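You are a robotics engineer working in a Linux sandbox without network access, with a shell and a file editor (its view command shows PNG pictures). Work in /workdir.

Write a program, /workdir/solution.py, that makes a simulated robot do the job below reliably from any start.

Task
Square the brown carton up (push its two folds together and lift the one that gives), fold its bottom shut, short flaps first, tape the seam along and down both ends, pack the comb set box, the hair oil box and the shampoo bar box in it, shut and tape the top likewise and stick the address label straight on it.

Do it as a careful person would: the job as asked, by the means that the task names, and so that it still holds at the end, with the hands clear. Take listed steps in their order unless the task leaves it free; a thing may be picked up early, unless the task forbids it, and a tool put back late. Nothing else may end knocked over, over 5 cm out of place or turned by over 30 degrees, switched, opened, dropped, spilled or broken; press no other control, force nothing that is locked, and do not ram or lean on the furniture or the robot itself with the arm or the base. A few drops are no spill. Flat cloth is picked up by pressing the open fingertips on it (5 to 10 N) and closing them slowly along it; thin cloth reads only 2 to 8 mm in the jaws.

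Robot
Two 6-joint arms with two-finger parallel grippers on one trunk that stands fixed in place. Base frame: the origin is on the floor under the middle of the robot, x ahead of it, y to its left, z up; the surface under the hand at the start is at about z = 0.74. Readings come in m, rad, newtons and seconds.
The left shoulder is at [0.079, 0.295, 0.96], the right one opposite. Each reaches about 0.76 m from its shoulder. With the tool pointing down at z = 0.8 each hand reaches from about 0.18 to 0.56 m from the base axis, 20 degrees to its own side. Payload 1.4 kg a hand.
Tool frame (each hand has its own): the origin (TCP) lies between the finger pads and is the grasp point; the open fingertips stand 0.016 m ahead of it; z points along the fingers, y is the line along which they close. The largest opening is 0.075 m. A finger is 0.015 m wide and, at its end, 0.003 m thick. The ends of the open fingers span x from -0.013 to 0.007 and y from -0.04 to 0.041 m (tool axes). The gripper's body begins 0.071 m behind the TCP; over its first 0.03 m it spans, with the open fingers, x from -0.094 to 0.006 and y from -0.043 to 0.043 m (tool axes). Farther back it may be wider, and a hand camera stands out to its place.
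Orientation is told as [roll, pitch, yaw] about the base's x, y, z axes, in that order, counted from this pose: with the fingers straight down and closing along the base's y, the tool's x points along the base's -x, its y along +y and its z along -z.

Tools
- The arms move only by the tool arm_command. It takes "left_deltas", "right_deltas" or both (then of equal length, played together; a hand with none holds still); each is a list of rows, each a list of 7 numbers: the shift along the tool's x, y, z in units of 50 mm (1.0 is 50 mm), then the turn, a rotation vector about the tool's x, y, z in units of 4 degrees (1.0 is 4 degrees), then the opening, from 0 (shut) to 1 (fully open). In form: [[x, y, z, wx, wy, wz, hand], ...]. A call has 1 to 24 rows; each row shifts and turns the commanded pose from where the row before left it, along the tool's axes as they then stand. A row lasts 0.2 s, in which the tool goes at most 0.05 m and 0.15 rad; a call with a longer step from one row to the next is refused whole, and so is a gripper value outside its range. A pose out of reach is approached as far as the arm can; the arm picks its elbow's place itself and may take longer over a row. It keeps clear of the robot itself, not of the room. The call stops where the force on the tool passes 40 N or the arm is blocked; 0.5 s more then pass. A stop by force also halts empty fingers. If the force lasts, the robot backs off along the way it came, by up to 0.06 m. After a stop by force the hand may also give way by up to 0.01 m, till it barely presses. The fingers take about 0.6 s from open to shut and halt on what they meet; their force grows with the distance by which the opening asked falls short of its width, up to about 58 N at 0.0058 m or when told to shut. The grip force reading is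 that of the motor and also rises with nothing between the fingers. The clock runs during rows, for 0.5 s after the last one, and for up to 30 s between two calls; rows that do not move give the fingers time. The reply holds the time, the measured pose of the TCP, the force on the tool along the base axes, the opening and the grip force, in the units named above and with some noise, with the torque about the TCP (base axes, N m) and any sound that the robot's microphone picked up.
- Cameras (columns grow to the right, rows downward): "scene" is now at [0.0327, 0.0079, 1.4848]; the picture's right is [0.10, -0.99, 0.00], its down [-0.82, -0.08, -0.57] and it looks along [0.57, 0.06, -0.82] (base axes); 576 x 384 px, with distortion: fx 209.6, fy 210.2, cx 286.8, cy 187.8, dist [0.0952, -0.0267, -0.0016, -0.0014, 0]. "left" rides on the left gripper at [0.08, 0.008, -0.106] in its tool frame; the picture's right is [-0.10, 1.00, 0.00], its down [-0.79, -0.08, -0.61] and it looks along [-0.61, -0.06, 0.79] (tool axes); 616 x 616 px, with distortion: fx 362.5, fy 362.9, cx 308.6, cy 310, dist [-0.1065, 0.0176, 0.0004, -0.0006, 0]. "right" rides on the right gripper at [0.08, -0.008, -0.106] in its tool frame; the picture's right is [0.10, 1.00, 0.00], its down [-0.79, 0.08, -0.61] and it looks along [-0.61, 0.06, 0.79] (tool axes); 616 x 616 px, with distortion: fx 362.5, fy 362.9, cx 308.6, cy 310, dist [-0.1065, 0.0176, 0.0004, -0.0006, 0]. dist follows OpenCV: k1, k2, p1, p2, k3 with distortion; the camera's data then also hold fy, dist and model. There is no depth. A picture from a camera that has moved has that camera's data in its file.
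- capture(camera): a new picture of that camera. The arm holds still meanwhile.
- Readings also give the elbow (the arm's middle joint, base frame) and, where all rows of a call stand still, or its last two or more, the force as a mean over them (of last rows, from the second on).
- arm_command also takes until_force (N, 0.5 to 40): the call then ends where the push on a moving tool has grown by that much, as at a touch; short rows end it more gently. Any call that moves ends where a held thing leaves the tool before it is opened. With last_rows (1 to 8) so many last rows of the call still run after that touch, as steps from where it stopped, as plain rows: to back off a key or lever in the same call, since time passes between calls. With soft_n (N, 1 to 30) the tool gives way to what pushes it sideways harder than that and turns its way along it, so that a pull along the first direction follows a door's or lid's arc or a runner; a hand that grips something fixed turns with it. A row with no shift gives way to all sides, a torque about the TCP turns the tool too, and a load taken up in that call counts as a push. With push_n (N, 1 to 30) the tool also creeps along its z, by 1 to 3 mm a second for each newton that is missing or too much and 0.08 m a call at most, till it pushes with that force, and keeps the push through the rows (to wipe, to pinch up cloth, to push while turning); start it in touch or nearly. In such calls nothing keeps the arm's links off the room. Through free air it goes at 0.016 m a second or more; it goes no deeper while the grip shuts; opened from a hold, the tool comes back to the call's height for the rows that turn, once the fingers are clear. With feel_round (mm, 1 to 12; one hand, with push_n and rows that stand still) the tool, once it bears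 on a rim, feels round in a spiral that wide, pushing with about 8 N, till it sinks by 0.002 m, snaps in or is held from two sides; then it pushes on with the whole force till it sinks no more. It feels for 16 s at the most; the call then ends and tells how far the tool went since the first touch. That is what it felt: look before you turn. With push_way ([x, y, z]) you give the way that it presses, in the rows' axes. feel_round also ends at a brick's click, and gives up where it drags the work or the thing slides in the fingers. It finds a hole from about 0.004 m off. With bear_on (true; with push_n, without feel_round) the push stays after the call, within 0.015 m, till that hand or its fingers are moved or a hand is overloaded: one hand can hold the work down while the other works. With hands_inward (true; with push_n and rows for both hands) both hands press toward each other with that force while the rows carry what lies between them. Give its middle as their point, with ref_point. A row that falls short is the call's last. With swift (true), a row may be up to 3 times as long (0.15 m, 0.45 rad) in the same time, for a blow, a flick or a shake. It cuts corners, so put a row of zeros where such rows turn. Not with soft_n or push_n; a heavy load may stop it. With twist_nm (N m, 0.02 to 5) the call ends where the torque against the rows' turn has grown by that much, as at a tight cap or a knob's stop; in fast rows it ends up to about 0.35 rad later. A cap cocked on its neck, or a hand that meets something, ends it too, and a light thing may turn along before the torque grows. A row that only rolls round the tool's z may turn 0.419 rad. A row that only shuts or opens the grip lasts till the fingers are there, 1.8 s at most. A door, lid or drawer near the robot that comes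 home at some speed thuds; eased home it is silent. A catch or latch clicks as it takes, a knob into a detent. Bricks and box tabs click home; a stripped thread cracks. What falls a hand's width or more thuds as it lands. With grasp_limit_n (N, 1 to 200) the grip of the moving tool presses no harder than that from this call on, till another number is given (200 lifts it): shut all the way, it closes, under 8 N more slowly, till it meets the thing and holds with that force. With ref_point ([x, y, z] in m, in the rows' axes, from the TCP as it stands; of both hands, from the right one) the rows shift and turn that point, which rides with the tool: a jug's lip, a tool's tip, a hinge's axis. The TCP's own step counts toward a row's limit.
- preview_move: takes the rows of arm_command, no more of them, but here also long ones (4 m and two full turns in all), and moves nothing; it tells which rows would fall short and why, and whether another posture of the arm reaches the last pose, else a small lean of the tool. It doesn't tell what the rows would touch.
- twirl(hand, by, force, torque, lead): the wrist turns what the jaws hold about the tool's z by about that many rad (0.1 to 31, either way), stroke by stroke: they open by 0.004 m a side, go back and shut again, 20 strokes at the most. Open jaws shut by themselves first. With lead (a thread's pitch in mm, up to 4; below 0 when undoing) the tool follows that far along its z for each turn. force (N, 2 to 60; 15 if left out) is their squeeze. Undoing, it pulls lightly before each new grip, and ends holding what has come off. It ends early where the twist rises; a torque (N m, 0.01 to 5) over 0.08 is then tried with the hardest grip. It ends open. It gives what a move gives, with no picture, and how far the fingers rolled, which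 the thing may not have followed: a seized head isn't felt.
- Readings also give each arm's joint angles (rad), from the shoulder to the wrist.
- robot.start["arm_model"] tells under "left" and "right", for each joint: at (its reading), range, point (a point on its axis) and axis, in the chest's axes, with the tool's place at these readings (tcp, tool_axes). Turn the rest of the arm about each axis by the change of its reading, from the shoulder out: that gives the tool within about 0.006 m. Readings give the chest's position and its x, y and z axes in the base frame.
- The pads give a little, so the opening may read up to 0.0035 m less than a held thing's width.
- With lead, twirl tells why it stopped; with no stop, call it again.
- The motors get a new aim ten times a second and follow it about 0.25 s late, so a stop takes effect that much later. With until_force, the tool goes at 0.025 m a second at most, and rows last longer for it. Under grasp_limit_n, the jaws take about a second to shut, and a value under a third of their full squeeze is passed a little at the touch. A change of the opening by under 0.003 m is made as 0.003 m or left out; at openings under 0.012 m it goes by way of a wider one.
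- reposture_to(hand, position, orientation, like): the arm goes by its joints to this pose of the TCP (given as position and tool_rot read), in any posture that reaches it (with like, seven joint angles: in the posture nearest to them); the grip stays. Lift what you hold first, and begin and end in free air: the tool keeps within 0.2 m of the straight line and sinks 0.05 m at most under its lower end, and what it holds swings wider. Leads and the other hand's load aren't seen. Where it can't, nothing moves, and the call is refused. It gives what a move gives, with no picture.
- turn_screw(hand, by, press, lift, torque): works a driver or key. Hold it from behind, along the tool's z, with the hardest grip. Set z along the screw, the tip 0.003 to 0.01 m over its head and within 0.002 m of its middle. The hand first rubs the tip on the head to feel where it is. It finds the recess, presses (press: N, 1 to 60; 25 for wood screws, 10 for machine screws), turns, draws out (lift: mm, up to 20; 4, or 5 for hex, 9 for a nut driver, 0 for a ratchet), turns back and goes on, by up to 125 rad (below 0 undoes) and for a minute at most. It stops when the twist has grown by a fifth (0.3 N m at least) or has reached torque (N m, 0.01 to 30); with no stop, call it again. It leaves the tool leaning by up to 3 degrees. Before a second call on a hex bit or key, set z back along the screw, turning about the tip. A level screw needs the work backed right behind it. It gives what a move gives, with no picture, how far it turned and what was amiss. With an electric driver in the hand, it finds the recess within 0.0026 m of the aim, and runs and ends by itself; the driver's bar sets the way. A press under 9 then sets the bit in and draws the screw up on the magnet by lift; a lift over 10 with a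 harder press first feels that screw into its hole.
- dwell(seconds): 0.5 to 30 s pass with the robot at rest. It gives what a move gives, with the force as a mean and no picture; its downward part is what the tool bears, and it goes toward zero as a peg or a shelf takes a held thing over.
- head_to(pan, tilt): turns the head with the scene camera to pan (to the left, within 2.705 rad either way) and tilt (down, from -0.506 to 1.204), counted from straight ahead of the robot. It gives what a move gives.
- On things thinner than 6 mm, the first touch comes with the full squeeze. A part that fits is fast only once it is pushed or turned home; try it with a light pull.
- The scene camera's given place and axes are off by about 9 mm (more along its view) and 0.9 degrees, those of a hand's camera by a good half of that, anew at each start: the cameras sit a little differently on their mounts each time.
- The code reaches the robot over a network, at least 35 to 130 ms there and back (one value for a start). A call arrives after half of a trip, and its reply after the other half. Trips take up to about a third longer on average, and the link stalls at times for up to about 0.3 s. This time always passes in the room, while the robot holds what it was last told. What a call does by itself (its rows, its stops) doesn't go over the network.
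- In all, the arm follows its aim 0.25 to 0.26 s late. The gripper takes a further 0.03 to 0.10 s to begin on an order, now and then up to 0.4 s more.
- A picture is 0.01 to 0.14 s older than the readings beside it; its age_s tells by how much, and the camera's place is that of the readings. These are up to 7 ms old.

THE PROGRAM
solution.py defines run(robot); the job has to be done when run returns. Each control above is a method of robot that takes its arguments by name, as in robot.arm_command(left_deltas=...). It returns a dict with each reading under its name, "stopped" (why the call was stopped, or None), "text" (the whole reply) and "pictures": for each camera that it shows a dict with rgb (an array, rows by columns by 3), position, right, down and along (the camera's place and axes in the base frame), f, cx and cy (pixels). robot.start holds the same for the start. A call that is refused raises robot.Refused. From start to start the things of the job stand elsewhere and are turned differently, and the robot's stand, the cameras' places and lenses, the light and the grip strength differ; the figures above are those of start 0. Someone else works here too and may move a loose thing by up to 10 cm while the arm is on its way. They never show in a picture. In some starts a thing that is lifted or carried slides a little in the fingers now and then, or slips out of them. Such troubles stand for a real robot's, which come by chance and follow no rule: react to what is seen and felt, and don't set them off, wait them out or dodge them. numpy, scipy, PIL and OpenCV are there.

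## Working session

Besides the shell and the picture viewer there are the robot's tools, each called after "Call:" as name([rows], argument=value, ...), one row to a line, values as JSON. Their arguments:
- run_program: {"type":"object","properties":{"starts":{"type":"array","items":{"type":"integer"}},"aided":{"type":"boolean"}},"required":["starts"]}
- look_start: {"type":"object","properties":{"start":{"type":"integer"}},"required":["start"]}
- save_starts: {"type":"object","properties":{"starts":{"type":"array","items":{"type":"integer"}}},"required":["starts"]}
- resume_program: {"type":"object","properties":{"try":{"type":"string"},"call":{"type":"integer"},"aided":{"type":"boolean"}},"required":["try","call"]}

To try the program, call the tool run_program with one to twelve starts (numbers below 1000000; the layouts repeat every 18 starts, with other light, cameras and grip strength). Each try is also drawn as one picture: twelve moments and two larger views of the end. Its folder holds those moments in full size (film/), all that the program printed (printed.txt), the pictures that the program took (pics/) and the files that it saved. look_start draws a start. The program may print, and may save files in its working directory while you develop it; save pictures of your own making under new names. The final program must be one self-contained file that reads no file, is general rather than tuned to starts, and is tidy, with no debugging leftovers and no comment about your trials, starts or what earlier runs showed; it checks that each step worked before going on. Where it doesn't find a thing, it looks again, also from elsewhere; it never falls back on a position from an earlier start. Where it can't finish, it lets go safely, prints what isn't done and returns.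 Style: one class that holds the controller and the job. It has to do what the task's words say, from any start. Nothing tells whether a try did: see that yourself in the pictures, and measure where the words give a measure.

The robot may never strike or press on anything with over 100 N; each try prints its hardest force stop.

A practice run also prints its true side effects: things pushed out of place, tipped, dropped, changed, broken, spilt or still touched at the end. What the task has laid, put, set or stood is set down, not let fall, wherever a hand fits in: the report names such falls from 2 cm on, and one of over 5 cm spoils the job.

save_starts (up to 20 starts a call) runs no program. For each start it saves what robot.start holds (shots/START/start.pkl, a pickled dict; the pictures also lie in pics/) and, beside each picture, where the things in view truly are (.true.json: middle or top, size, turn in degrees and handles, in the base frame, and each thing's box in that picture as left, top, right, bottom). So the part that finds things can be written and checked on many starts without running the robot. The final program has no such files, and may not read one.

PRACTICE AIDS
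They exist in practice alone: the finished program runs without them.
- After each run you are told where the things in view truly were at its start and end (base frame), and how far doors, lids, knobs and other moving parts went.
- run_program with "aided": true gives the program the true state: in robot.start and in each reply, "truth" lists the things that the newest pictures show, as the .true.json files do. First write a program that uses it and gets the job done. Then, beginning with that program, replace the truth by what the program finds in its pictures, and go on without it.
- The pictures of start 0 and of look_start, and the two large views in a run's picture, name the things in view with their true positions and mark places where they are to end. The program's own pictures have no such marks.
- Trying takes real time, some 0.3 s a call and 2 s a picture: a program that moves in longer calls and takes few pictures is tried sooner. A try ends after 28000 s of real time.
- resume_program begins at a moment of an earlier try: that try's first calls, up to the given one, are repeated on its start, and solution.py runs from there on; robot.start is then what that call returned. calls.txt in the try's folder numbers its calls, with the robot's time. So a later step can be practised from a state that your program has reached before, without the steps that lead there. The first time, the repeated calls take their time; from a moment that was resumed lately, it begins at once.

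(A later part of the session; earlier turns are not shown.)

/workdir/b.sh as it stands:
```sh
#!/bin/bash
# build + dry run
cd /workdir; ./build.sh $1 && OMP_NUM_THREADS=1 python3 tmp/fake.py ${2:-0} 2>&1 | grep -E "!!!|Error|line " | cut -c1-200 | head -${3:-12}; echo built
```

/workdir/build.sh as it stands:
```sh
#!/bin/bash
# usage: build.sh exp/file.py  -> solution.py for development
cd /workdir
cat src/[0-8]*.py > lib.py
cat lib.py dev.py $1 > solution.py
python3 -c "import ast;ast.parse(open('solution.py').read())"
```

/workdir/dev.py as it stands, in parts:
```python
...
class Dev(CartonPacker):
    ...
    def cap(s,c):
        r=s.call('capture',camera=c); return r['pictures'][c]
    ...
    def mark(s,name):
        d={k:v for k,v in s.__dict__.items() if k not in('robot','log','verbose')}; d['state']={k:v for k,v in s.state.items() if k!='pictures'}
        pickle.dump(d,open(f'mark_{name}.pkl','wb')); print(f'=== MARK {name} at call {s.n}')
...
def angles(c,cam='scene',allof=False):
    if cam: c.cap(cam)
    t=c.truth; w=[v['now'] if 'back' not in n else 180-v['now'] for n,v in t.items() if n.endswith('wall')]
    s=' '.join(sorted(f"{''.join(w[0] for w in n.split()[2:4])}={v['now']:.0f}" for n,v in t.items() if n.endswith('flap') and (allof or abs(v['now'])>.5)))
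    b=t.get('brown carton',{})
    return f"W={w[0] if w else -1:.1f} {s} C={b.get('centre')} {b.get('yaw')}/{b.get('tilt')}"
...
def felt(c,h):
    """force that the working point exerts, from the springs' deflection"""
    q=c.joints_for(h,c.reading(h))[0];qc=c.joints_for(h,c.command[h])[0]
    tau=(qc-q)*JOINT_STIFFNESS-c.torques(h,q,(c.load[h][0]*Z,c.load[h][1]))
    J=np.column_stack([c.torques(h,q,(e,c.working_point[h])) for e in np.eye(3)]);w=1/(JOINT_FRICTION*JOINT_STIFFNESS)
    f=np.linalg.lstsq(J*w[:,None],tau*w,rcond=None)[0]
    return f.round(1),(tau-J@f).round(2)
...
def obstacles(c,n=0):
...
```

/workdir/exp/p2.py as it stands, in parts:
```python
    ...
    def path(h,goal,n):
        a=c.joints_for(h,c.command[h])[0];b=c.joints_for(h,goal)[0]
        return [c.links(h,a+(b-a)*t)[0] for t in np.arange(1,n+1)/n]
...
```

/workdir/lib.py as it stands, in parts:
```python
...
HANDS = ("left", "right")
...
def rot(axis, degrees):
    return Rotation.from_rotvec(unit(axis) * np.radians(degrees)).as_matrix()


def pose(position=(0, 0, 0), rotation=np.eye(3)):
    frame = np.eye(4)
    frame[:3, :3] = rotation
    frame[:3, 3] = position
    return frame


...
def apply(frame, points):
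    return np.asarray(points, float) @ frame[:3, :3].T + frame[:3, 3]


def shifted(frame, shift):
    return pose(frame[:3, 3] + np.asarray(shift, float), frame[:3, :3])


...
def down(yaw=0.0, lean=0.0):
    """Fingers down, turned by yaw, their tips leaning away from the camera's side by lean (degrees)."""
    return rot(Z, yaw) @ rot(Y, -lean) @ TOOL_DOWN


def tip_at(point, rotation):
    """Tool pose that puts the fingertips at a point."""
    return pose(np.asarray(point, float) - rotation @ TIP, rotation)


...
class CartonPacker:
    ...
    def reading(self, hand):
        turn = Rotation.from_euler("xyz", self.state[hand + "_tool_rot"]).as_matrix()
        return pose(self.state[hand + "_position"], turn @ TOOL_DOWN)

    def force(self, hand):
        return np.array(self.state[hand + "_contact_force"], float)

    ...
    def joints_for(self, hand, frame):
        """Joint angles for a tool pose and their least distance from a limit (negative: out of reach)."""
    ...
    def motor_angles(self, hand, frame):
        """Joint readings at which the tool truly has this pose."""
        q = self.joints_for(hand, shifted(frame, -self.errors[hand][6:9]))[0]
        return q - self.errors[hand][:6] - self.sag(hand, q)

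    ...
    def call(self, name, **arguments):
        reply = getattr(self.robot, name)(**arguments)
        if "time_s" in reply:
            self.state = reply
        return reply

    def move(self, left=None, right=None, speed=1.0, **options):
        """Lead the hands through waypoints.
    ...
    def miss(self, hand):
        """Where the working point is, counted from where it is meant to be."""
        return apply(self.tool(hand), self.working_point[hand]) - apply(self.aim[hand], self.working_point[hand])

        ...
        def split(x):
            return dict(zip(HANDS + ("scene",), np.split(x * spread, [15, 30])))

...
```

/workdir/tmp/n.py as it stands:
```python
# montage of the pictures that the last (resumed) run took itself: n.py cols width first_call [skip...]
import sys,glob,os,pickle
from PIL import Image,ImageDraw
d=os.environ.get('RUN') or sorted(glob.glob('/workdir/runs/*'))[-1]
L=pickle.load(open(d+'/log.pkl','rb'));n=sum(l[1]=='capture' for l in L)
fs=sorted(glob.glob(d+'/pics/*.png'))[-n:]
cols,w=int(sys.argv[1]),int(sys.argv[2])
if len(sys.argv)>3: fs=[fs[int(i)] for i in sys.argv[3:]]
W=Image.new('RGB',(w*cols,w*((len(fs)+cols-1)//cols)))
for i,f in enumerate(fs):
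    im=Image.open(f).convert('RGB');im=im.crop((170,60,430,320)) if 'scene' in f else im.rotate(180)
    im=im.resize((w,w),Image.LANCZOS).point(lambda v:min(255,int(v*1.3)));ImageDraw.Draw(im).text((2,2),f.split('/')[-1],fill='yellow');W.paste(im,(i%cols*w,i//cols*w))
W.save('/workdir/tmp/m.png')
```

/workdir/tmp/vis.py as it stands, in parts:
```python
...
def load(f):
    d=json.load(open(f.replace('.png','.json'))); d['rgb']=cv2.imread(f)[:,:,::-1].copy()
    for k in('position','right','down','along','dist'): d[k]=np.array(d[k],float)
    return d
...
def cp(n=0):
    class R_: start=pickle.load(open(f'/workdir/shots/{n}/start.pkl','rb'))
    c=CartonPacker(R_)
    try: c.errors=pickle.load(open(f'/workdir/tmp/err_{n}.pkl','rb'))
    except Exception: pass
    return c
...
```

Call:
resume_program(try="031_start0", call=61, aided=true)

```text
start 0: the program ran to its end; ended at 90 s after 24 calls; force stops 0; side effects: post carton right is still touched; post carton left is still touched; picture: runs/033_start0/film.png
truly, at the start (base frame, m): brown carton middle [0.486, -0.035, 0.742], turned -89.0 degrees; comb set box middle [0.358, 0.193, 0.753], turned -91.0 degrees; brown carton inside top [0.441, -0.036, 0.828], turned -89.0 degrees; hair oil box middle [0.429, 0.188, 0.76], turned -95.0 degrees; shampoo bar box middle [0.516, 0.18, 0.756], turned -90.0 degrees; address label middle [0.606, 0.202, 0.815], turned -81.0 degrees; brown carton left bottom flap middle [0.395, -0.002, 0.749], turned to 0.0 degrees (shut 90.0, open 0.0); brown carton front bottom flap middle [0.392, -0.037, 0.742], turned to 0.0 degrees (shut 90.0, open 0.0); brown carton back bottom flap middle [0.396, -0.207, 0.752], turned to 0.0 degrees (shut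 90.0, open 0.0); brown carton left wall middle [0.485, 0.0, 0.749], turned to 2.0 degrees (shut 90.0, open 0.0); brown carton back wall middle [0.489, -0.205, 0.752], turned to 178.0 degrees (shut 90.0, open 0.0); label feeder middle [0.632, 0.206, 0.777], turned -81.0 degrees; brown carton left top flap middle [0.575, 0.002, 0.749], turned to 0.0 degrees (shut 90.0, open 0.0); brown carton front top flap middle [0.58, -0.033, 0.742], turned to 0.0 degrees (shut 90.0, open 0.0); brown carton back top flap middle [0.583, -0.203, 0.752], turned to 0.0 degrees (shut 90.0, open 0.0)
truly, at the end (base frame, m): brown carton middle [0.468, -0.051, 0.797], turned -84.0 degrees; comb set box middle [0.358, 0.193, 0.753], turned -91.0 degrees; hair oil box middle [0.429, 0.188, 0.76], turned -95.0 degrees; shampoo bar box middle [0.516, 0.18, 0.756], turned -90.0 degrees; address label middle [0.606, 0.202, 0.815], turned -81.0 degrees; brown carton left wall middle [0.459, 0.068, 0.879], turned to 86.4 degrees (shut 90.0, open 0.0); brown carton right wall middle [0.483, -0.174, 0.888], turned to 86.4 degrees (shut 90.0, open 0.0); brown carton right bottom flap middle [0.393, -0.183, 0.89], turned to 0.0 degrees (shut 90.0, open 0.0); brown carton left bottom flap middle [0.369, 0.059, 0.882], turned to 0.0 degrees (shut 90.0, open 0.0); brown carton left top flap middle [0.548, 0.076, 0.876], turned to 1.3 degrees (shut 90.0, open 0.0); brown carton right top flap middle [0.572, -0.166, 0.885], turned to -0.0 degrees (shut 90.0, open 0.0); brown carton back wall middle [0.473, -0.055, 0.97], turned to 93.6 degrees (shut 90.0, open 0.0); brown carton back bottom flap middle [0.38, -0.064, 0.973], turned to 0.0 degrees (shut 90.0, open 0.0); brown carton front bottom flap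 middle [0.374, -0.061, 0.799], turned to 0.0 degrees (shut 90.0, open 0.0); brown carton front top flap middle [0.561, -0.042, 0.794], turned to 0.1 degrees (shut 90.0, open 0.0); brown carton back top flap middle [0.567, -0.046, 0.968], turned to -1.2 degrees (shut 90.0, open 0.0)
truly, parts that move: brown carton left bottom flap turns from 90 (shut) to 0 (open) degrees: 0 at the start, 0 to 0 on the way, 0 at the end; brown carton front bottom flap turns from 90 (shut) to 0 (open) degrees: 0 at the start, 0 to 0 on the way, 0 at the end; brown carton back bottom flap turns from 90 (shut) to 0 (open) degrees: 0 at the start, 0 to 0 on the way, 0 at the end; brown carton left wall turns from 90 (shut) to 0 (open) degrees: 2 at the start, 2 to 92.3 on the way, 86.4 at the end; brown carton back wall turns from 90 (shut) to 0 (open) degrees: 178 at the start, 87.7 to 178 on the way, 93.6 at the end; brown carton left top flap turns from 90 (shut) to 0 (open) degrees: 0 at the start, 0 to 1.3 on the way, 1.3 at the end; brown carton front top flap turns from 90 (shut) to 0 (open) degrees: 0 at the start, 0 to 0.1 on the way, 0.1 at the end; brown carton back top flap turns from 90 (shut) to 0 (open) degrees: 0 at the start, -1.2 to 0 on the way, -1.2 at the end
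=== MARK beside at call 67
W=90.2 bt=-1 lt=1 C=[0.474, -0.055, 0.742] -86.0/0 l [ 3.  4. -2.] [ 4.2 -4.4 -2. ] r [ 0. -2. -2.] [ 0.1  1.3 -0.7]
W=90.4 bt=-1 lt=1 C=[0.475, -0.055, 0.742] -86.0/0 l [ 1.  1. -0.] [  4.6 -10.9  -2. ] r [-2. -0. -2.] [-0.4  7.6 -0.6]
W=89.2 bt=-1 lt=1 C=[0.469, -0.054, 0.746] -86.0/1 l [-2.  2. -8.] [ 2.1 -8.6 -0.7] r [-5.  1. -6.] [-0.9  7.  -0.1]
W=87.6 bt=-1 lt=1 C=[0.47, -0.053, 0.757] -85.0/2 l [-3.  2. -8.] [ 1.7 -8.1 -0.5] r [-1.  0. -3.] [-0.9  7.  -0.1]
W=86.6 bt=-1 lt=1 C=[0.469, -0.052, 0.776] -85.0/3 l [ -5.   2. -10.] [ 1.7 -8.2 -0.5] r [-0.  1. -3.] [-1.2  6.5  0.2]
W=86.4 bt=-1 lt=1 C=[0.468, -0.051, 0.797] -84.0/3 l [ -5.   3. -10.] [ 2.1 -8.6 -0.5] r [ 1.  1. -2.] [-1.1  6.4  0.3]
```

```bash
cd /workdir; python3 tmp/n.py 4 450 2 3 6 7 8 9 10 11
```

```text
(no output)
```

View /workdir/tmp/m.png

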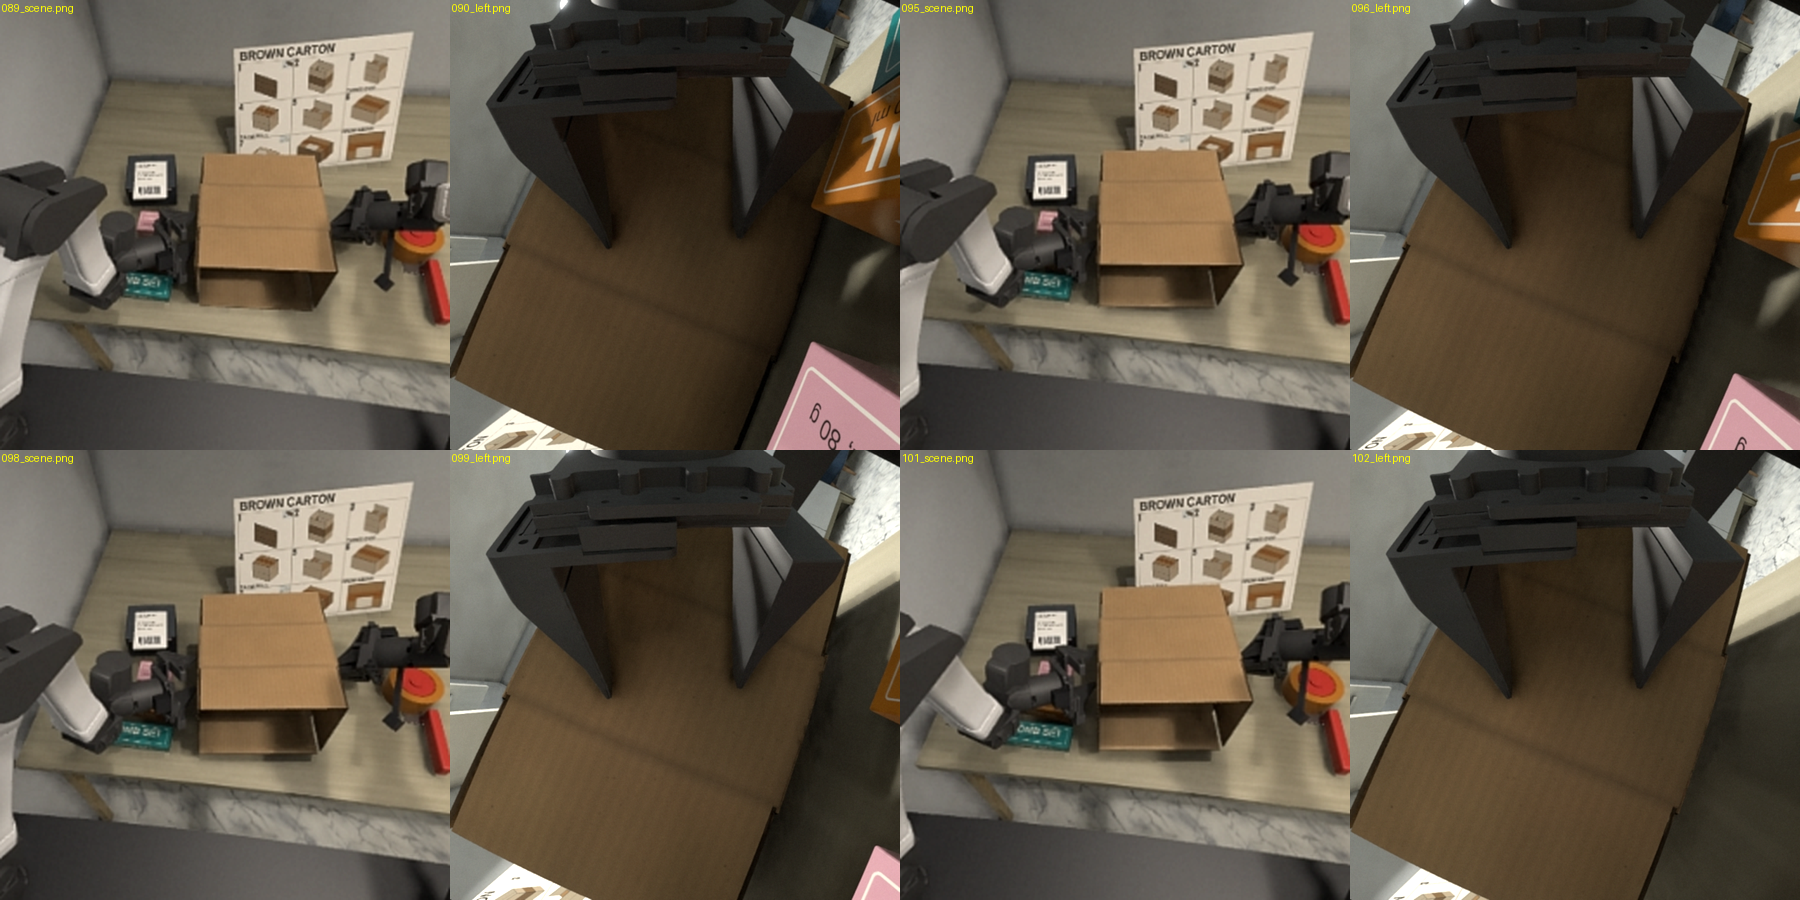

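```bash
cd /workdir; cat > exp/s3.py <<'E'
RESUME='033_start0 beside'
def experiment(c):
    c.verbose=False;obstacles(c)
    for h in HANDS: c.drag[h]*=0
    M=pose((.474,-.056,.828),rot(Z,4))
    def grip(M,out=0.,f=0.):
        yaw=np.degrees(np.arctan2(-M[0,1],M[1,1]))
        return dict(left=(M@tip_at((0,.123+out,0.0),rot(Y,-62)@down(-90,62)),-f*M[:3,1],.07),right=(tip_at(apply(M,(0,-.123-out,0)),rot(Z,yaw)@rot(X,55)@down(0,20)),f*M[:3,1],0.))
    def rep(): print(angles(c),*[f"{h[0]} {(c.miss(h)*1e3).round(0)} {felt(c,h)[0]}" for h in HANDS],felt(c,'right')[1]);c.cap('left')
    c.move(**grip(M),speed=.3);c.move(**grip(M,0,7))
    M=shifted(M,(0,0,.09))
    c.move(**grip(M,0,7),speed=.3);rep()
    c.mark('lifted')
    for a in(8,16,24,35,50):
        c.move(**grip(M@pose((0,0,0),rot(Y,a)),0,7),speed=.3);rep()
E
./b.sh exp/s3.py
```

```text
built
```

Call:
resume_program(try="033_start0", call=67, aided=true)

```text
start 0: the program ran to its end; ended at 98 s after 20 calls; force stops 0; side effects: post carton right is still touched; post carton back is still touched; picture: runs/034_start0/film.png
truly, at the start (base frame, m): brown carton middle [0.486, -0.035, 0.742], turned -89.0 degrees; comb set box middle [0.358, 0.193, 0.753], turned -91.0 degrees; brown carton inside top [0.441, -0.036, 0.828], turned -89.0 degrees; hair oil box middle [0.429, 0.188, 0.76], turned -95.0 degrees; shampoo bar box middle [0.516, 0.18, 0.756], turned -90.0 degrees; address label middle [0.606, 0.202, 0.815], turned -81.0 degrees; brown carton left bottom flap middle [0.395, -0.002, 0.749], turned to 0.0 degrees (shut 90.0, open 0.0); brown carton front bottom flap middle [0.392, -0.037, 0.742], turned to 0.0 degrees (shut 90.0, open 0.0); brown carton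 back bottom flap middle [0.396, -0.207, 0.752], turned to 0.0 degrees (shut 90.0, open 0.0); brown carton left wall middle [0.485, 0.0, 0.749], turned to 2.0 degrees (shut 90.0, open 0.0); brown carton back wall middle [0.489, -0.205, 0.752], turned to 178.0 degrees (shut 90.0, open 0.0); label feeder middle [0.632, 0.206, 0.777], turned -81.0 degrees; brown carton left top flap middle [0.575, 0.002, 0.749], turned to 0.0 degrees (shut 90.0, open 0.0); brown carton front top flap middle [0.58, -0.033, 0.742], turned to 0.0 degrees (shut 90.0, open 0.0); brown carton back top flap middle [0.583, -0.203, 0.752], turned to 0.0 degrees (shut 90.0, open 0.0)
truly, at the end (base frame, m): brown carton middle [0.458, -0.031, 0.787], turned -77.0 degrees; comb set box middle [0.358, 0.193, 0.753], turned -91.0 degrees; hair oil box middle [0.429, 0.188, 0.76], turned -95.0 degrees; shampoo bar box middle [0.516, 0.18, 0.756], turned -90.0 degrees; address label middle [0.606, 0.202, 0.815], turned -81.0 degrees; brown carton right wall middle [0.486, -0.154, 0.918], turned to 58.2 degrees (shut 90.0, open 0.0); brown carton right bottom flap middle [0.399, -0.174, 0.918], turned to 0.0 degrees (shut 90.0, open 0.0); brown carton left wall middle [0.436, 0.066, 0.828], turned to 58.2 degrees (shut 90.0, open 0.0); brown carton right top flap middle [0.574, -0.134, 0.918], turned to -0.0 degrees (shut 90.0, open 0.0); brown carton back wall middle [0.464, -0.057, 0.958], turned to 121.8 degrees (shut 90.0, open 0.0); brown carton left top flap middle [0.524, 0.085, 0.827], turned to 1.2 degrees (shut 90.0, open 0.0); brown carton back bottom flap middle [0.373, -0.078, 0.958], turned to 0.0 degrees (shut 90.0, open 0.0); brown carton back top flap middle [0.556, -0.036, 0.959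], turned to -0.9 degrees (shut 90.0, open 0.0); brown carton left bottom flap middle [0.348, 0.046, 0.828], turned to 0.0 degrees (shut 90.0, open 0.0); brown carton front bottom flap middle [0.367, -0.052, 0.787], turned to -0.0 degrees (shut 90.0, open 0.0); label feeder middle [0.632, 0.206, 0.777], turned -81.0 degrees
truly, parts that move: brown carton left bottom flap turns from 90 (shut) to 0 (open) degrees: 0 at the start, 0 to 0 on the way, 0 at the end; brown carton front bottom flap turns from 90 (shut) to 0 (open) degrees: 0 at the start, 0 to 0 on the way, -0 at the end; brown carton back bottom flap turns from 90 (shut) to 0 (open) degrees: 0 at the start, 0 to 0 on the way, 0 at the end; brown carton left wall turns from 90 (shut) to 0 (open) degrees: 2 at the start, 2 to 92.3 on the way, 58.2 at the end; brown carton back wall turns from 90 (shut) to 0 (open) degrees: 178 at the start, 87.7 to 178 on the way, 121.8 at the end; brown carton left top flap turns from 90 (shut) to 0 (open) degrees: 0 at the start, 0 to 1.3 on the way, 1.2 at the end; brown carton front top flap turns from 90 (shut) to 0 (open) degrees: 0 at the start, 0 to 1.4 on the way, 1.4 at the end; brown carton back top flap turns from 90 (shut) to 0 (open) degrees: 0 at the start, -1.2 to 0 on the way, -0.9 at the end
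W=86.4 bt=-1 lt=1 C=[0.466, -0.053, 0.827] -85.0/3 l [ -4.   2. -10.] [ 2.3 -8.7 -0.3] r [-0.  0. -2.] [-0.6  6.9  0.1] [ 0.14 -1.07 -0.69  0.02  0.04  0.03]
=== MARK lifted at call 72
W=80.9 bt=-1 lt=1 C=[0.454, -0.054, 0.815] -85.0/14 l [ -4.   1. -11.] [-1.8 -4.8  2. ] r [-1.  1. -2.] [-0.6  6.7  0.3] [ 0.13 -1.   -0.64  0.02  0.04  0.04]
W=54.9 bt=-1 ft=1 lt=1 C=[0.449, -0.033, 0.803] -77.0/23 l [-12. -17.   5.] [-1.7 -0.2  1.2] r [-7. 14.  2.] [-1.   2.2  1.3] [ 0.08 -0.53 -0.53  0.01  0.03  0.03]
W=54.0 bt=-1 lt=1 C=[0.459, -0.03, 0.79] -77.0/24 l [-11. -22.  13.] [-2.   1.7  1.3] r [-7. 15.  3.] [-0.7  2.2  1. ] [ 0.08 -0.73 -0.23  0.01  0.03  0.04]
W=55.2 bt=-1 lt=1 C=[0.459, -0.031, 0.79] -77.0/24 l [-10. -24.  15.] [-1.   1.2  0.9] r [-7. 15.  3.] [-0.7  2.1  1.1] [ 0.07 -0.66 -0.29  0.01  0.03  0.04]
W=58.2 bt=-1 lt=1 C=[0.458, -0.031, 0.787] -77.0/22 l [ -8. -22.  14.] [-0.6  0.4  0.4] r [-7. 15.  4.] [-0.9  2.   0.9] [ 0.08 -0.61 -0.58  0.01  0.02  0.02]
```

```bash
cd /workdir; python3 tmp/n.py 3 520 0 2 4 1 3 5; python3 - <<'E'
import sys;sys.path.insert(0,'/workdir/tmp')
from vis import *
c=cp();L=pickle.load(open('/workdir/runs/034_start0/log.pkl','rb'))
for n,name,k,r,aim in L:
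    if name!='arm_command': continue
    c.state=r;h='left';q=c.joints_for(h,c.reading(h))[0];qa=c.motor_angles(h,aim[h])
    print(n,len(k['left_deltas']),q.round(2),((q-qa)*1e3).round(0),r['left_contact_force'],r['left_torque'],r['left_gripper_width'],[l for l in r['text'].split('\n') if 'sound' in l or 'left the' in l])
E
```

```text
68 2 [ 0.33  0.76  2.51 -1.44  0.87 -1.26] [-8.  5. -2. -3.  3.  3.] [-1.7, 3.0, 2.7] [0.05, 0.05, -0.08] 0.0698 []
69 2 [ 0.33  0.76  2.51 -1.44  0.87 -1.26] [-5.  5. -3. -6. -3.  1.] [-1.1, 8.9, -0.7] [-0.02, 0.02, -0.13] 0.0698 []
70 9 [ 0.34  0.32  2.55 -1.01  0.88 -1.25] [ 1.  6. 10. 18.  5.  7.] [0.0, 7.9, -4.3] [0.03, -0.04, -0.02] 0.0698 []
73 5 [ 0.33  0.26  2.49 -0.8   0.85 -1.19] [ 1.  9.  6. 22.  3.  3.] [-1.8, 6.1, -4.0] [0.28, -0.04, 0.08] 0.0699 []
76 5 [ 0.33  0.23  2.41 -0.64  0.75 -1.14] [ 24.   2.   0. -17. -56.  -0.] [-0.8, 2.4, -3.0] [0.09, -0.04, 0.01] 0.0699 []
79 5 [ 0.33  0.21  2.31 -0.47  0.7  -1.08] [ 32.  -3.  -6. -33. -67.   4.] [-0.7, 1.0, -2.2] [0.04, -0.09, 0.03] 0.0698 []
82 6 [ 0.31  0.24  2.17 -0.22  0.64 -1.02] [ 34.  -1. -11. -32. -72.   4.] [-0.3, 1.2, 0.9] [0.04, -0.01, -0.05] 0.0698 []
85 8 [ 0.28  0.32  1.96  0.1   0.56 -0.95] [ 31.  -3.  -5. -38. -69.   8.] [-1.0, 1.0, 0.1] [0.02, 0.0, -0.03] 0.0698 []
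```

View /workdir/tmp/m.png

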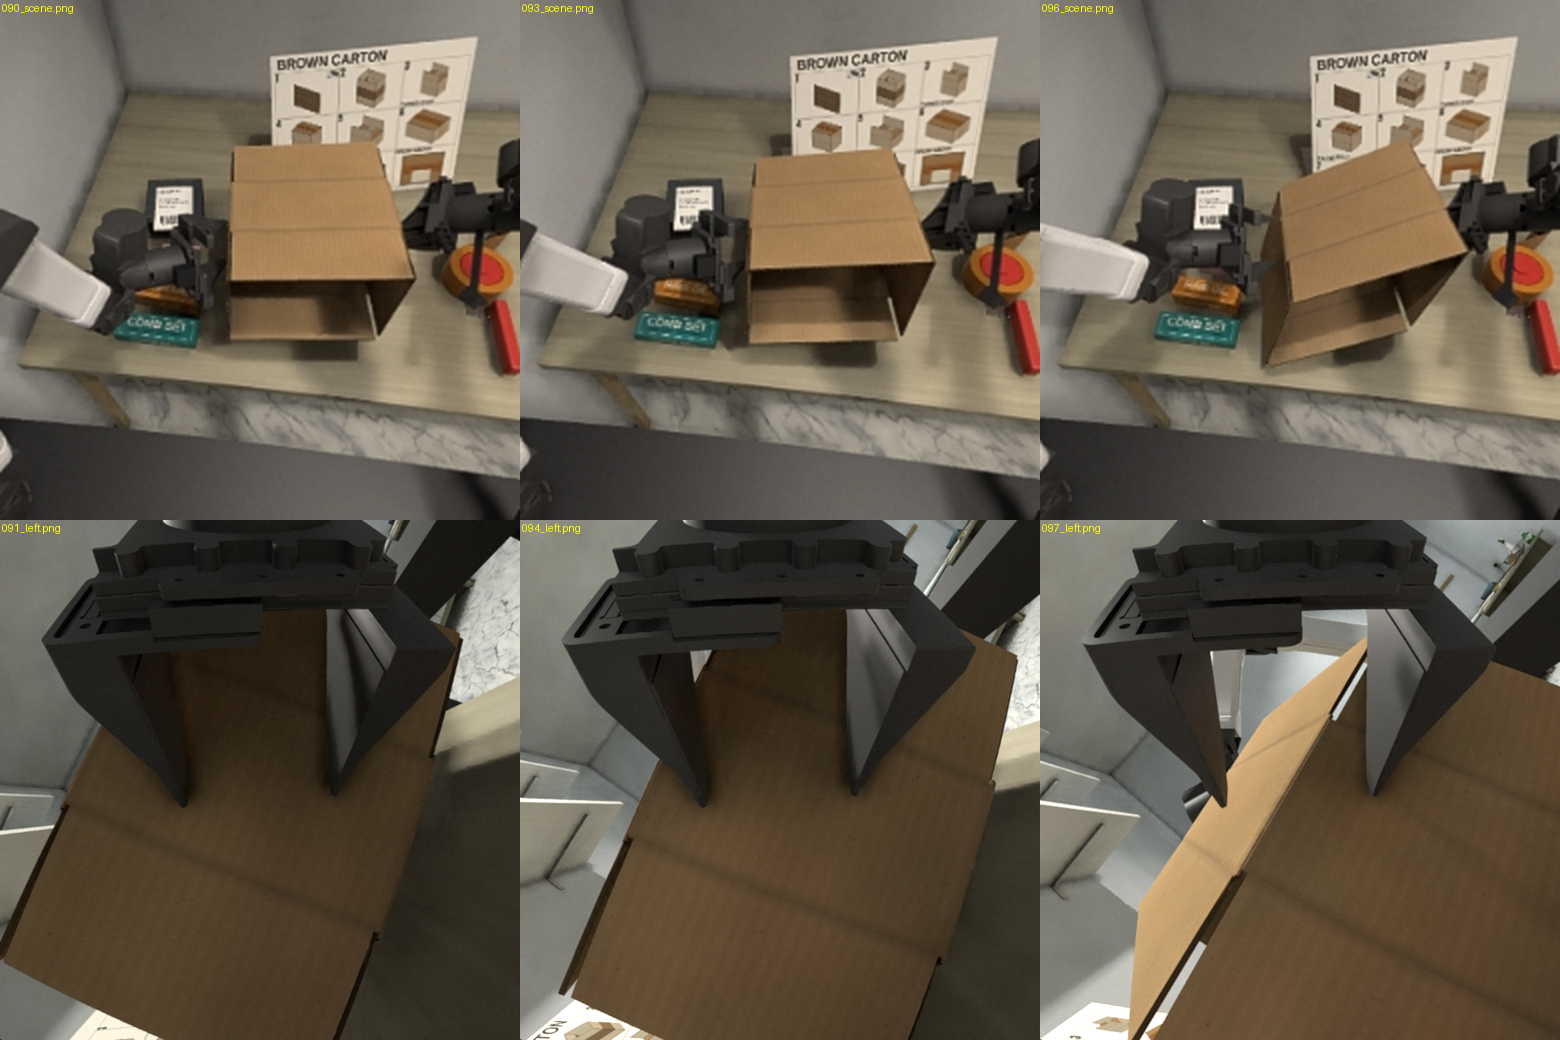

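```bash
cd /workdir; cat > exp/s3.py <<'E'
RESUME='034_start0 lifted'
def experiment(c):
    c.verbose=False;obstacles(c)
    M=pose((.474,-.056,.918),rot(Z,4))
    def grip(M,out=0.,f=0.):
        yaw=np.degrees(np.arctan2(-M[0,1],M[1,1]))
        return dict(left=(M@tip_at((0,.123+out,0.0),rot(Y,-62)@down(-90,62)),-f*M[:3,1],.07),right=(tip_at(apply(M,(0,-.123-out,0)),rot(Z,yaw)@rot(X,55)@down(0,20)),f*M[:3,1],0.))
    def rep(): print(angles(c),*[f"{h[0]} {(c.miss(h)*1e3).round(0)} {c.force(h)}" for h in HANDS])
    for i in range(2): c.call('dwell',seconds=1.5);rep()
    for d in((-.02,0,0),(-.04,-.02,0)):
        c.move(**grip(shifted(M,d),0,7),speed=.3);rep()
    M=shifted(M,d)
    for a in(4,8,16):
        c.move(**grip(M@pose((0,0,0),rot(Y,a)),0,7),speed=.3);rep()
E
./b.sh exp/s3.py
```

```text
built
```

Call:
resume_program(try="034_start0", call=72, aided=true)

```text
start 0: the program ran to its end; ended at 99 s after 14 calls; force stops 0; side effects: post carton right is still touched; post carton left is still touched; picture: runs/035_start0/film.png
truly, at the start (base frame, m): brown carton middle [0.486, -0.035, 0.742], turned -89.0 degrees; comb set box middle [0.358, 0.193, 0.753], turned -91.0 degrees; brown carton inside top [0.441, -0.036, 0.828], turned -89.0 degrees; hair oil box middle [0.429, 0.188, 0.76], turned -95.0 degrees; shampoo bar box middle [0.516, 0.18, 0.756], turned -90.0 degrees; address label middle [0.606, 0.202, 0.815], turned -81.0 degrees; brown carton left bottom flap middle [0.395, -0.002, 0.749], turned to 0.0 degrees (shut 90.0, open 0.0); brown carton front bottom flap middle [0.392, -0.037, 0.742], turned to 0.0 degrees (shut 90.0, open 0.0); brown carton back bottom flap middle [0.396, -0.207, 0.752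], turned to 0.0 degrees (shut 90.0, open 0.0); brown carton left wall middle [0.485, 0.0, 0.749], turned to 2.0 degrees (shut 90.0, open 0.0); brown carton back wall middle [0.489, -0.205, 0.752], turned to 178.0 degrees (shut 90.0, open 0.0); label feeder middle [0.632, 0.206, 0.777], turned -81.0 degrees; brown carton left top flap middle [0.575, 0.002, 0.749], turned to 0.0 degrees (shut 90.0, open 0.0); brown carton front top flap middle [0.58, -0.033, 0.742], turned to 0.0 degrees (shut 90.0, open 0.0); brown carton back top flap middle [0.583, -0.203, 0.752], turned to 0.0 degrees (shut 90.0, open 0.0)
truly, at the end (base frame, m): brown carton middle [0.403, -0.055, 0.824], turned -71.0 degrees; comb set box middle [0.358, 0.193, 0.753], turned -91.0 degrees; hair oil box middle [0.429, 0.188, 0.76], turned -95.0 degrees; shampoo bar box middle [0.516, 0.18, 0.756], turned -90.0 degrees; address label middle [0.606, 0.202, 0.815], turned -81.0 degrees; brown carton right wall middle [0.473, -0.183, 0.938], turned to 52.8 degrees (shut 90.0, open 0.0); brown carton right bottom flap middle [0.39, -0.201, 0.969], turned to 0.0 degrees (shut 90.0, open 0.0); brown carton left wall middle [0.399, 0.036, 0.865], turned to 52.8 degrees (shut 90.0, open 0.0); brown carton left bottom flap middle [0.316, 0.018, 0.895], turned to 0.0 degrees (shut 90.0, open 0.0); brown carton left top flap middle [0.482, 0.053, 0.834], turned to 1.2 degrees (shut 90.0, open 0.0); brown carton back wall middle [0.469, -0.093, 0.979], turned to 127.2 degrees (shut 90.0, open 0.0); brown carton back bottom flap middle [0.382, -0.111, 1.011], turned to 0.0 degrees (shut 90.0, open 0.0); brown carton right top flap middle [0.556, -0.166, 0.908], turned to -0.0 degrees (shut 90.0, open 0.0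); brown carton front bottom flap middle [0.317, -0.073, 0.855], turned to -0.0 degrees (shut 90.0, open 0.0); brown carton front top flap middle [0.49, -0.036, 0.792], turned to 0.5 degrees (shut 90.0, open 0.0); brown carton back top flap middle [0.555, -0.074, 0.948], turned to -0.9 degrees (shut 90.0, open 0.0)
truly, parts that move: brown carton left bottom flap turns from 90 (shut) to 0 (open) degrees: 0 at the start, 0 to 0 on the way, 0 at the end; brown carton front bottom flap turns from 90 (shut) to 0 (open) degrees: 0 at the start, 0 to 0 on the way, -0 at the end; brown carton back bottom flap turns from 90 (shut) to 0 (open) degrees: 0 at the start, 0 to 0 on the way, 0 at the end; brown carton left wall turns from 90 (shut) to 0 (open) degrees: 2 at the start, 2 to 92.3 on the way, 52.8 at the end; brown carton back wall turns from 90 (shut) to 0 (open) degrees: 178 at the start, 87.7 to 178 on the way, 127.2 at the end; brown carton left top flap turns from 90 (shut) to 0 (open) degrees: 0 at the start, 0 to 1.3 on the way, 1.2 at the end; brown carton front top flap turns from 90 (shut) to 0 (open) degrees: 0 at the start, 0 to 0.5 on the way, 0.5 at the end; brown carton back top flap turns from 90 (shut) to 0 (open) degrees: 0 at the start, -1.2 to 0 on the way, -0.9 at the end
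W=86.4 bt=-1 lt=1 C=[0.466, -0.053, 0.827] -85.0/3 l [ -4.   2. -10.] [-1.2  8.  -3.3] r [-0.  0. -2.] [-0.5 -7.1 -2.2]
W=86.4 bt=-1 lt=1 C=[0.467, -0.053, 0.827] -85.0/3 l [ -4.   2. -10.] [-0.7  6.8 -3.4] r [-0.  0. -2.] [ 0.6 -6.6 -2.1]
W=86.2 bt=-1 lt=1 C=[0.445, -0.052, 0.825] -84.0/3 l [ -5.   2. -10.] [ 2.4  5.9 -3.4] r [-1. -0. -4.] [ 5.  -7.6  0.5]
W=86.0 bt=-1 lt=1 C=[0.426, -0.072, 0.824] -85.0/3 l [ -4.   3. -11.] [ 2.7  7.9 -1.6] r [-1.  0. -4.] [ 4.1 -7.8 -0.5]
W=86.5 bt=-1 lt=1 C=[0.421, -0.073, 0.825] -85.0/6 l [ -4.   3. -10.] [-2.5  7.6 -3.2] r [-1.  0. -4.] [ 3.6 -7.7  0. ]
W=62.9 bt=-1 lt=1 C=[0.411, -0.064, 0.819] -73.0/26 l [-10.  -5.  -7.] [-2.1  4.3 -0.6] r [-4.  8. -0.] [ 6.  -4.  -0.2]
W=52.8 bt=-1 lt=1 C=[0.403, -0.055, 0.824] -71.0/27 l [-12. -19.   9.] [-1.5 -0.1 -4.4] r [-7. 12.  3.] [ 3.5 -3.3 -0.2]
```

```bash
cd /workdir; cat > exp/s3.py <<'E'
RESUME='034_start0 lifted'
def experiment(c):
    c.verbose=False;obstacles(c)
    M=pose((.474,-.056,.918),rot(Z,4))
    def grip(M,out=0.,f=0.):
        return dict(left=(M@tip_at((0,.123+out,0.0),rot(Y,-62)@down(-90,62)),-f*M[:3,1],.07),right=(M@tip_at((0,-.123-out,0),rot(X,55)@down(0,20)),f*M[:3,1],0.))
    def rep(): print(angles(c),*[f"{h[0]} {(c.miss(h)*1e3).round(0)} {c.force(h)} {c.state[h+'_torque']}" for h in HANDS])
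    for a in(4,8,16,24,32):
        c.move(**grip(shifted(M,(-a/600,0,0))@pose((0,0,0),rot(Y,a)),0,7),speed=.3);rep()
E
./b.sh exp/s3.py
```

```text
built
```

Call:
resume_program(try="034_start0", call=72, aided=true)

```text
start 0: the program ran to its end; ended at 96 s after 10 calls; force stops 0; side effects: post carton right is still touched; post carton left is still touched; picture: runs/036_start0/film.png
truly, at the start (base frame, m): brown carton middle [0.486, -0.035, 0.742], turned -89.0 degrees; comb set box middle [0.358, 0.193, 0.753], turned -91.0 degrees; brown carton inside top [0.441, -0.036, 0.828], turned -89.0 degrees; hair oil box middle [0.429, 0.188, 0.76], turned -95.0 degrees; shampoo bar box middle [0.516, 0.18, 0.756], turned -90.0 degrees; address label middle [0.606, 0.202, 0.815], turned -81.0 degrees; brown carton left bottom flap middle [0.395, -0.002, 0.749], turned to 0.0 degrees (shut 90.0, open 0.0); brown carton front bottom flap middle [0.392, -0.037, 0.742], turned to 0.0 degrees (shut 90.0, open 0.0); brown carton back bottom flap middle [0.396, -0.207, 0.752], turned to 0.0 degrees (shut 90.0, open 0.0); brown carton left wall middle [0.485, 0.0, 0.749], turned to 2.0 degrees (shut 90.0, open 0.0); brown carton back wall middle [0.489, -0.205, 0.752], turned to 178.0 degrees (shut 90.0, open 0.0); label feeder middle [0.632, 0.206, 0.777], turned -81.0 degrees; brown carton left top flap middle [0.575, 0.002, 0.749], turned to 0.0 degrees (shut 90.0, open 0.0); brown carton front top flap middle [0.58, -0.033, 0.742], turned to 0.0 degrees (shut 90.0, open 0.0); brown carton back top flap middle [0.583, -0.203, 0.752], turned to 0.0 degrees (shut 90.0, open 0.0)
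truly, at the end (base frame, m): brown carton middle [0.421, -0.024, 0.791], turned -80.0 degrees; comb set box middle [0.358, 0.193, 0.753], turned -91.0 degrees; hair oil box middle [0.429, 0.188, 0.76], turned -95.0 degrees; address label middle [0.606, 0.202, 0.815], turned -81.0 degrees; brown carton right wall middle [0.444, -0.15, 0.924], turned to 53.8 degrees (shut 90.0, open 0.0); brown carton right bottom flap middle [0.355, -0.166, 0.924], turned to 0.0 degrees (shut 90.0, open 0.0); brown carton left wall middle [0.404, 0.069, 0.827], turned to 53.8 degrees (shut 90.0, open 0.0); brown carton right top flap middle [0.532, -0.134, 0.924], turned to -0.0 degrees (shut 90.0, open 0.0); brown carton back wall middle [0.427, -0.057, 0.96], turned to 126.2 degrees (shut 90.0, open 0.0); brown carton back bottom flap middle [0.334, -0.074, 0.96], turned to 0.0 degrees (shut 90.0, open 0.0); brown carton left bottom flap middle [0.315, 0.053, 0.827], turned to 0.0 degrees (shut 90.0, open 0.0); brown carton left top flap middle [0.493, 0.084, 0.827], turned to 1.2 degrees (shut 90.0, open 0.0); brown carton back top flap middle [0.519, -0.04, 0.961], turned to -0.9 degrees (shut 90.0, open 0.0); brown carton front bottom flap middle [0.328, -0.041, 0.791], turned to 0.2 degrees (shut 90.0, open 0.0); brown carton front top flap middle [0.513, -0.007, 0.791], turned to 1.1 degrees (shut 90.0, open 0.0); red tape gun middle [0.495, -0.41, 0.769], turned -3.0 degrees
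truly, parts that move: brown carton left bottom flap turns from 90 (shut) to 0 (open) degrees: 0 at the start, 0 to 0 on the way, 0 at the end; brown carton front bottom flap turns from 90 (shut) to 0 (open) degrees: 0 at the start, 0 to 0.2 on the way, 0.2 at the end; brown carton back bottom flap turns from 90 (shut) to 0 (open) degrees: 0 at the start, 0 to 0 on the way, 0 at the end; brown carton left wall turns from 90 (shut) to 0 (open) degrees: 2 at the start, 2 to 86.4 on the way, 53.8 at the end; brown carton back wall turns from 90 (shut) to 0 (open) degrees: 178 at the start, 93.6 to 178 on the way, 126.2 at the end; brown carton left top flap turns from 90 (shut) to 0 (open) degrees: 0 at the start, 0 to 1.3 on the way, 1.2 at the end; brown carton front top flap turns from 90 (shut) to 0 (open) degrees: 0 at the start, 0 to 1.2 on the way, 1.1 at the end; brown carton back top flap turns from 90 (shut) to 0 (open) degrees: 0 at the start, -1.2 to 0 on the way, -0.9 at the end
W=86.0 bt=-1 lt=1 C=[0.455, -0.053, 0.829] -85.0/7 l [-3.  3. -9.] [-1.1  7.  -1.4] [0.14, 0.0, 0.12] r [0. 1. 1.] [-5.1 -4.3 -0.8] [0.03, -0.02, -0.03]
W=55.4 bt=-1 ft=1 lt=1 C=[0.435, -0.037, 0.818] -74.0/26 l [-13. -12.  -6.] [-1.4  2.  -6.2] [0.11, -0.06, 0.02] r [-3. 11.  3.] [-6.  -1.6 -1.1] [-0.19, -0.07, -0.03]
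W=52.4 bt=-1 ft=1 lt=1 C=[0.426, -0.034, 0.812] -73.0/27 l [-13. -20.   8.] [ 1.6  0.5 -4.2] [0.07, -0.06, 0.01] r [-7. 17.  7.] [-7.4  0.3 -0.6] [-0.09, -0.04, -0.02]
W=52.8 bt=-1 ft=1 lt=1 C=[0.428, -0.025, 0.792] -78.0/25 l [ -9. -21.  17.] [ 0.9  0.4 -2.5] [0.02, -0.08, 0.01] r [-5. 18.  9.] [ 1.1 -1.8 -0.4] [0.1, -0.06, 0.03]
W=53.8 bt=-1 ft=1 lt=1 C=[0.421, -0.024, 0.791] -80.0/24 l [ -8. -20.  17.] [-1.5  0.3 -1.9] [0.08, -0.04, 0.03] r [-4. 18. 10.] [-0.7 -0.5  0. ] [-0.04, 0.01, 0.03]
```

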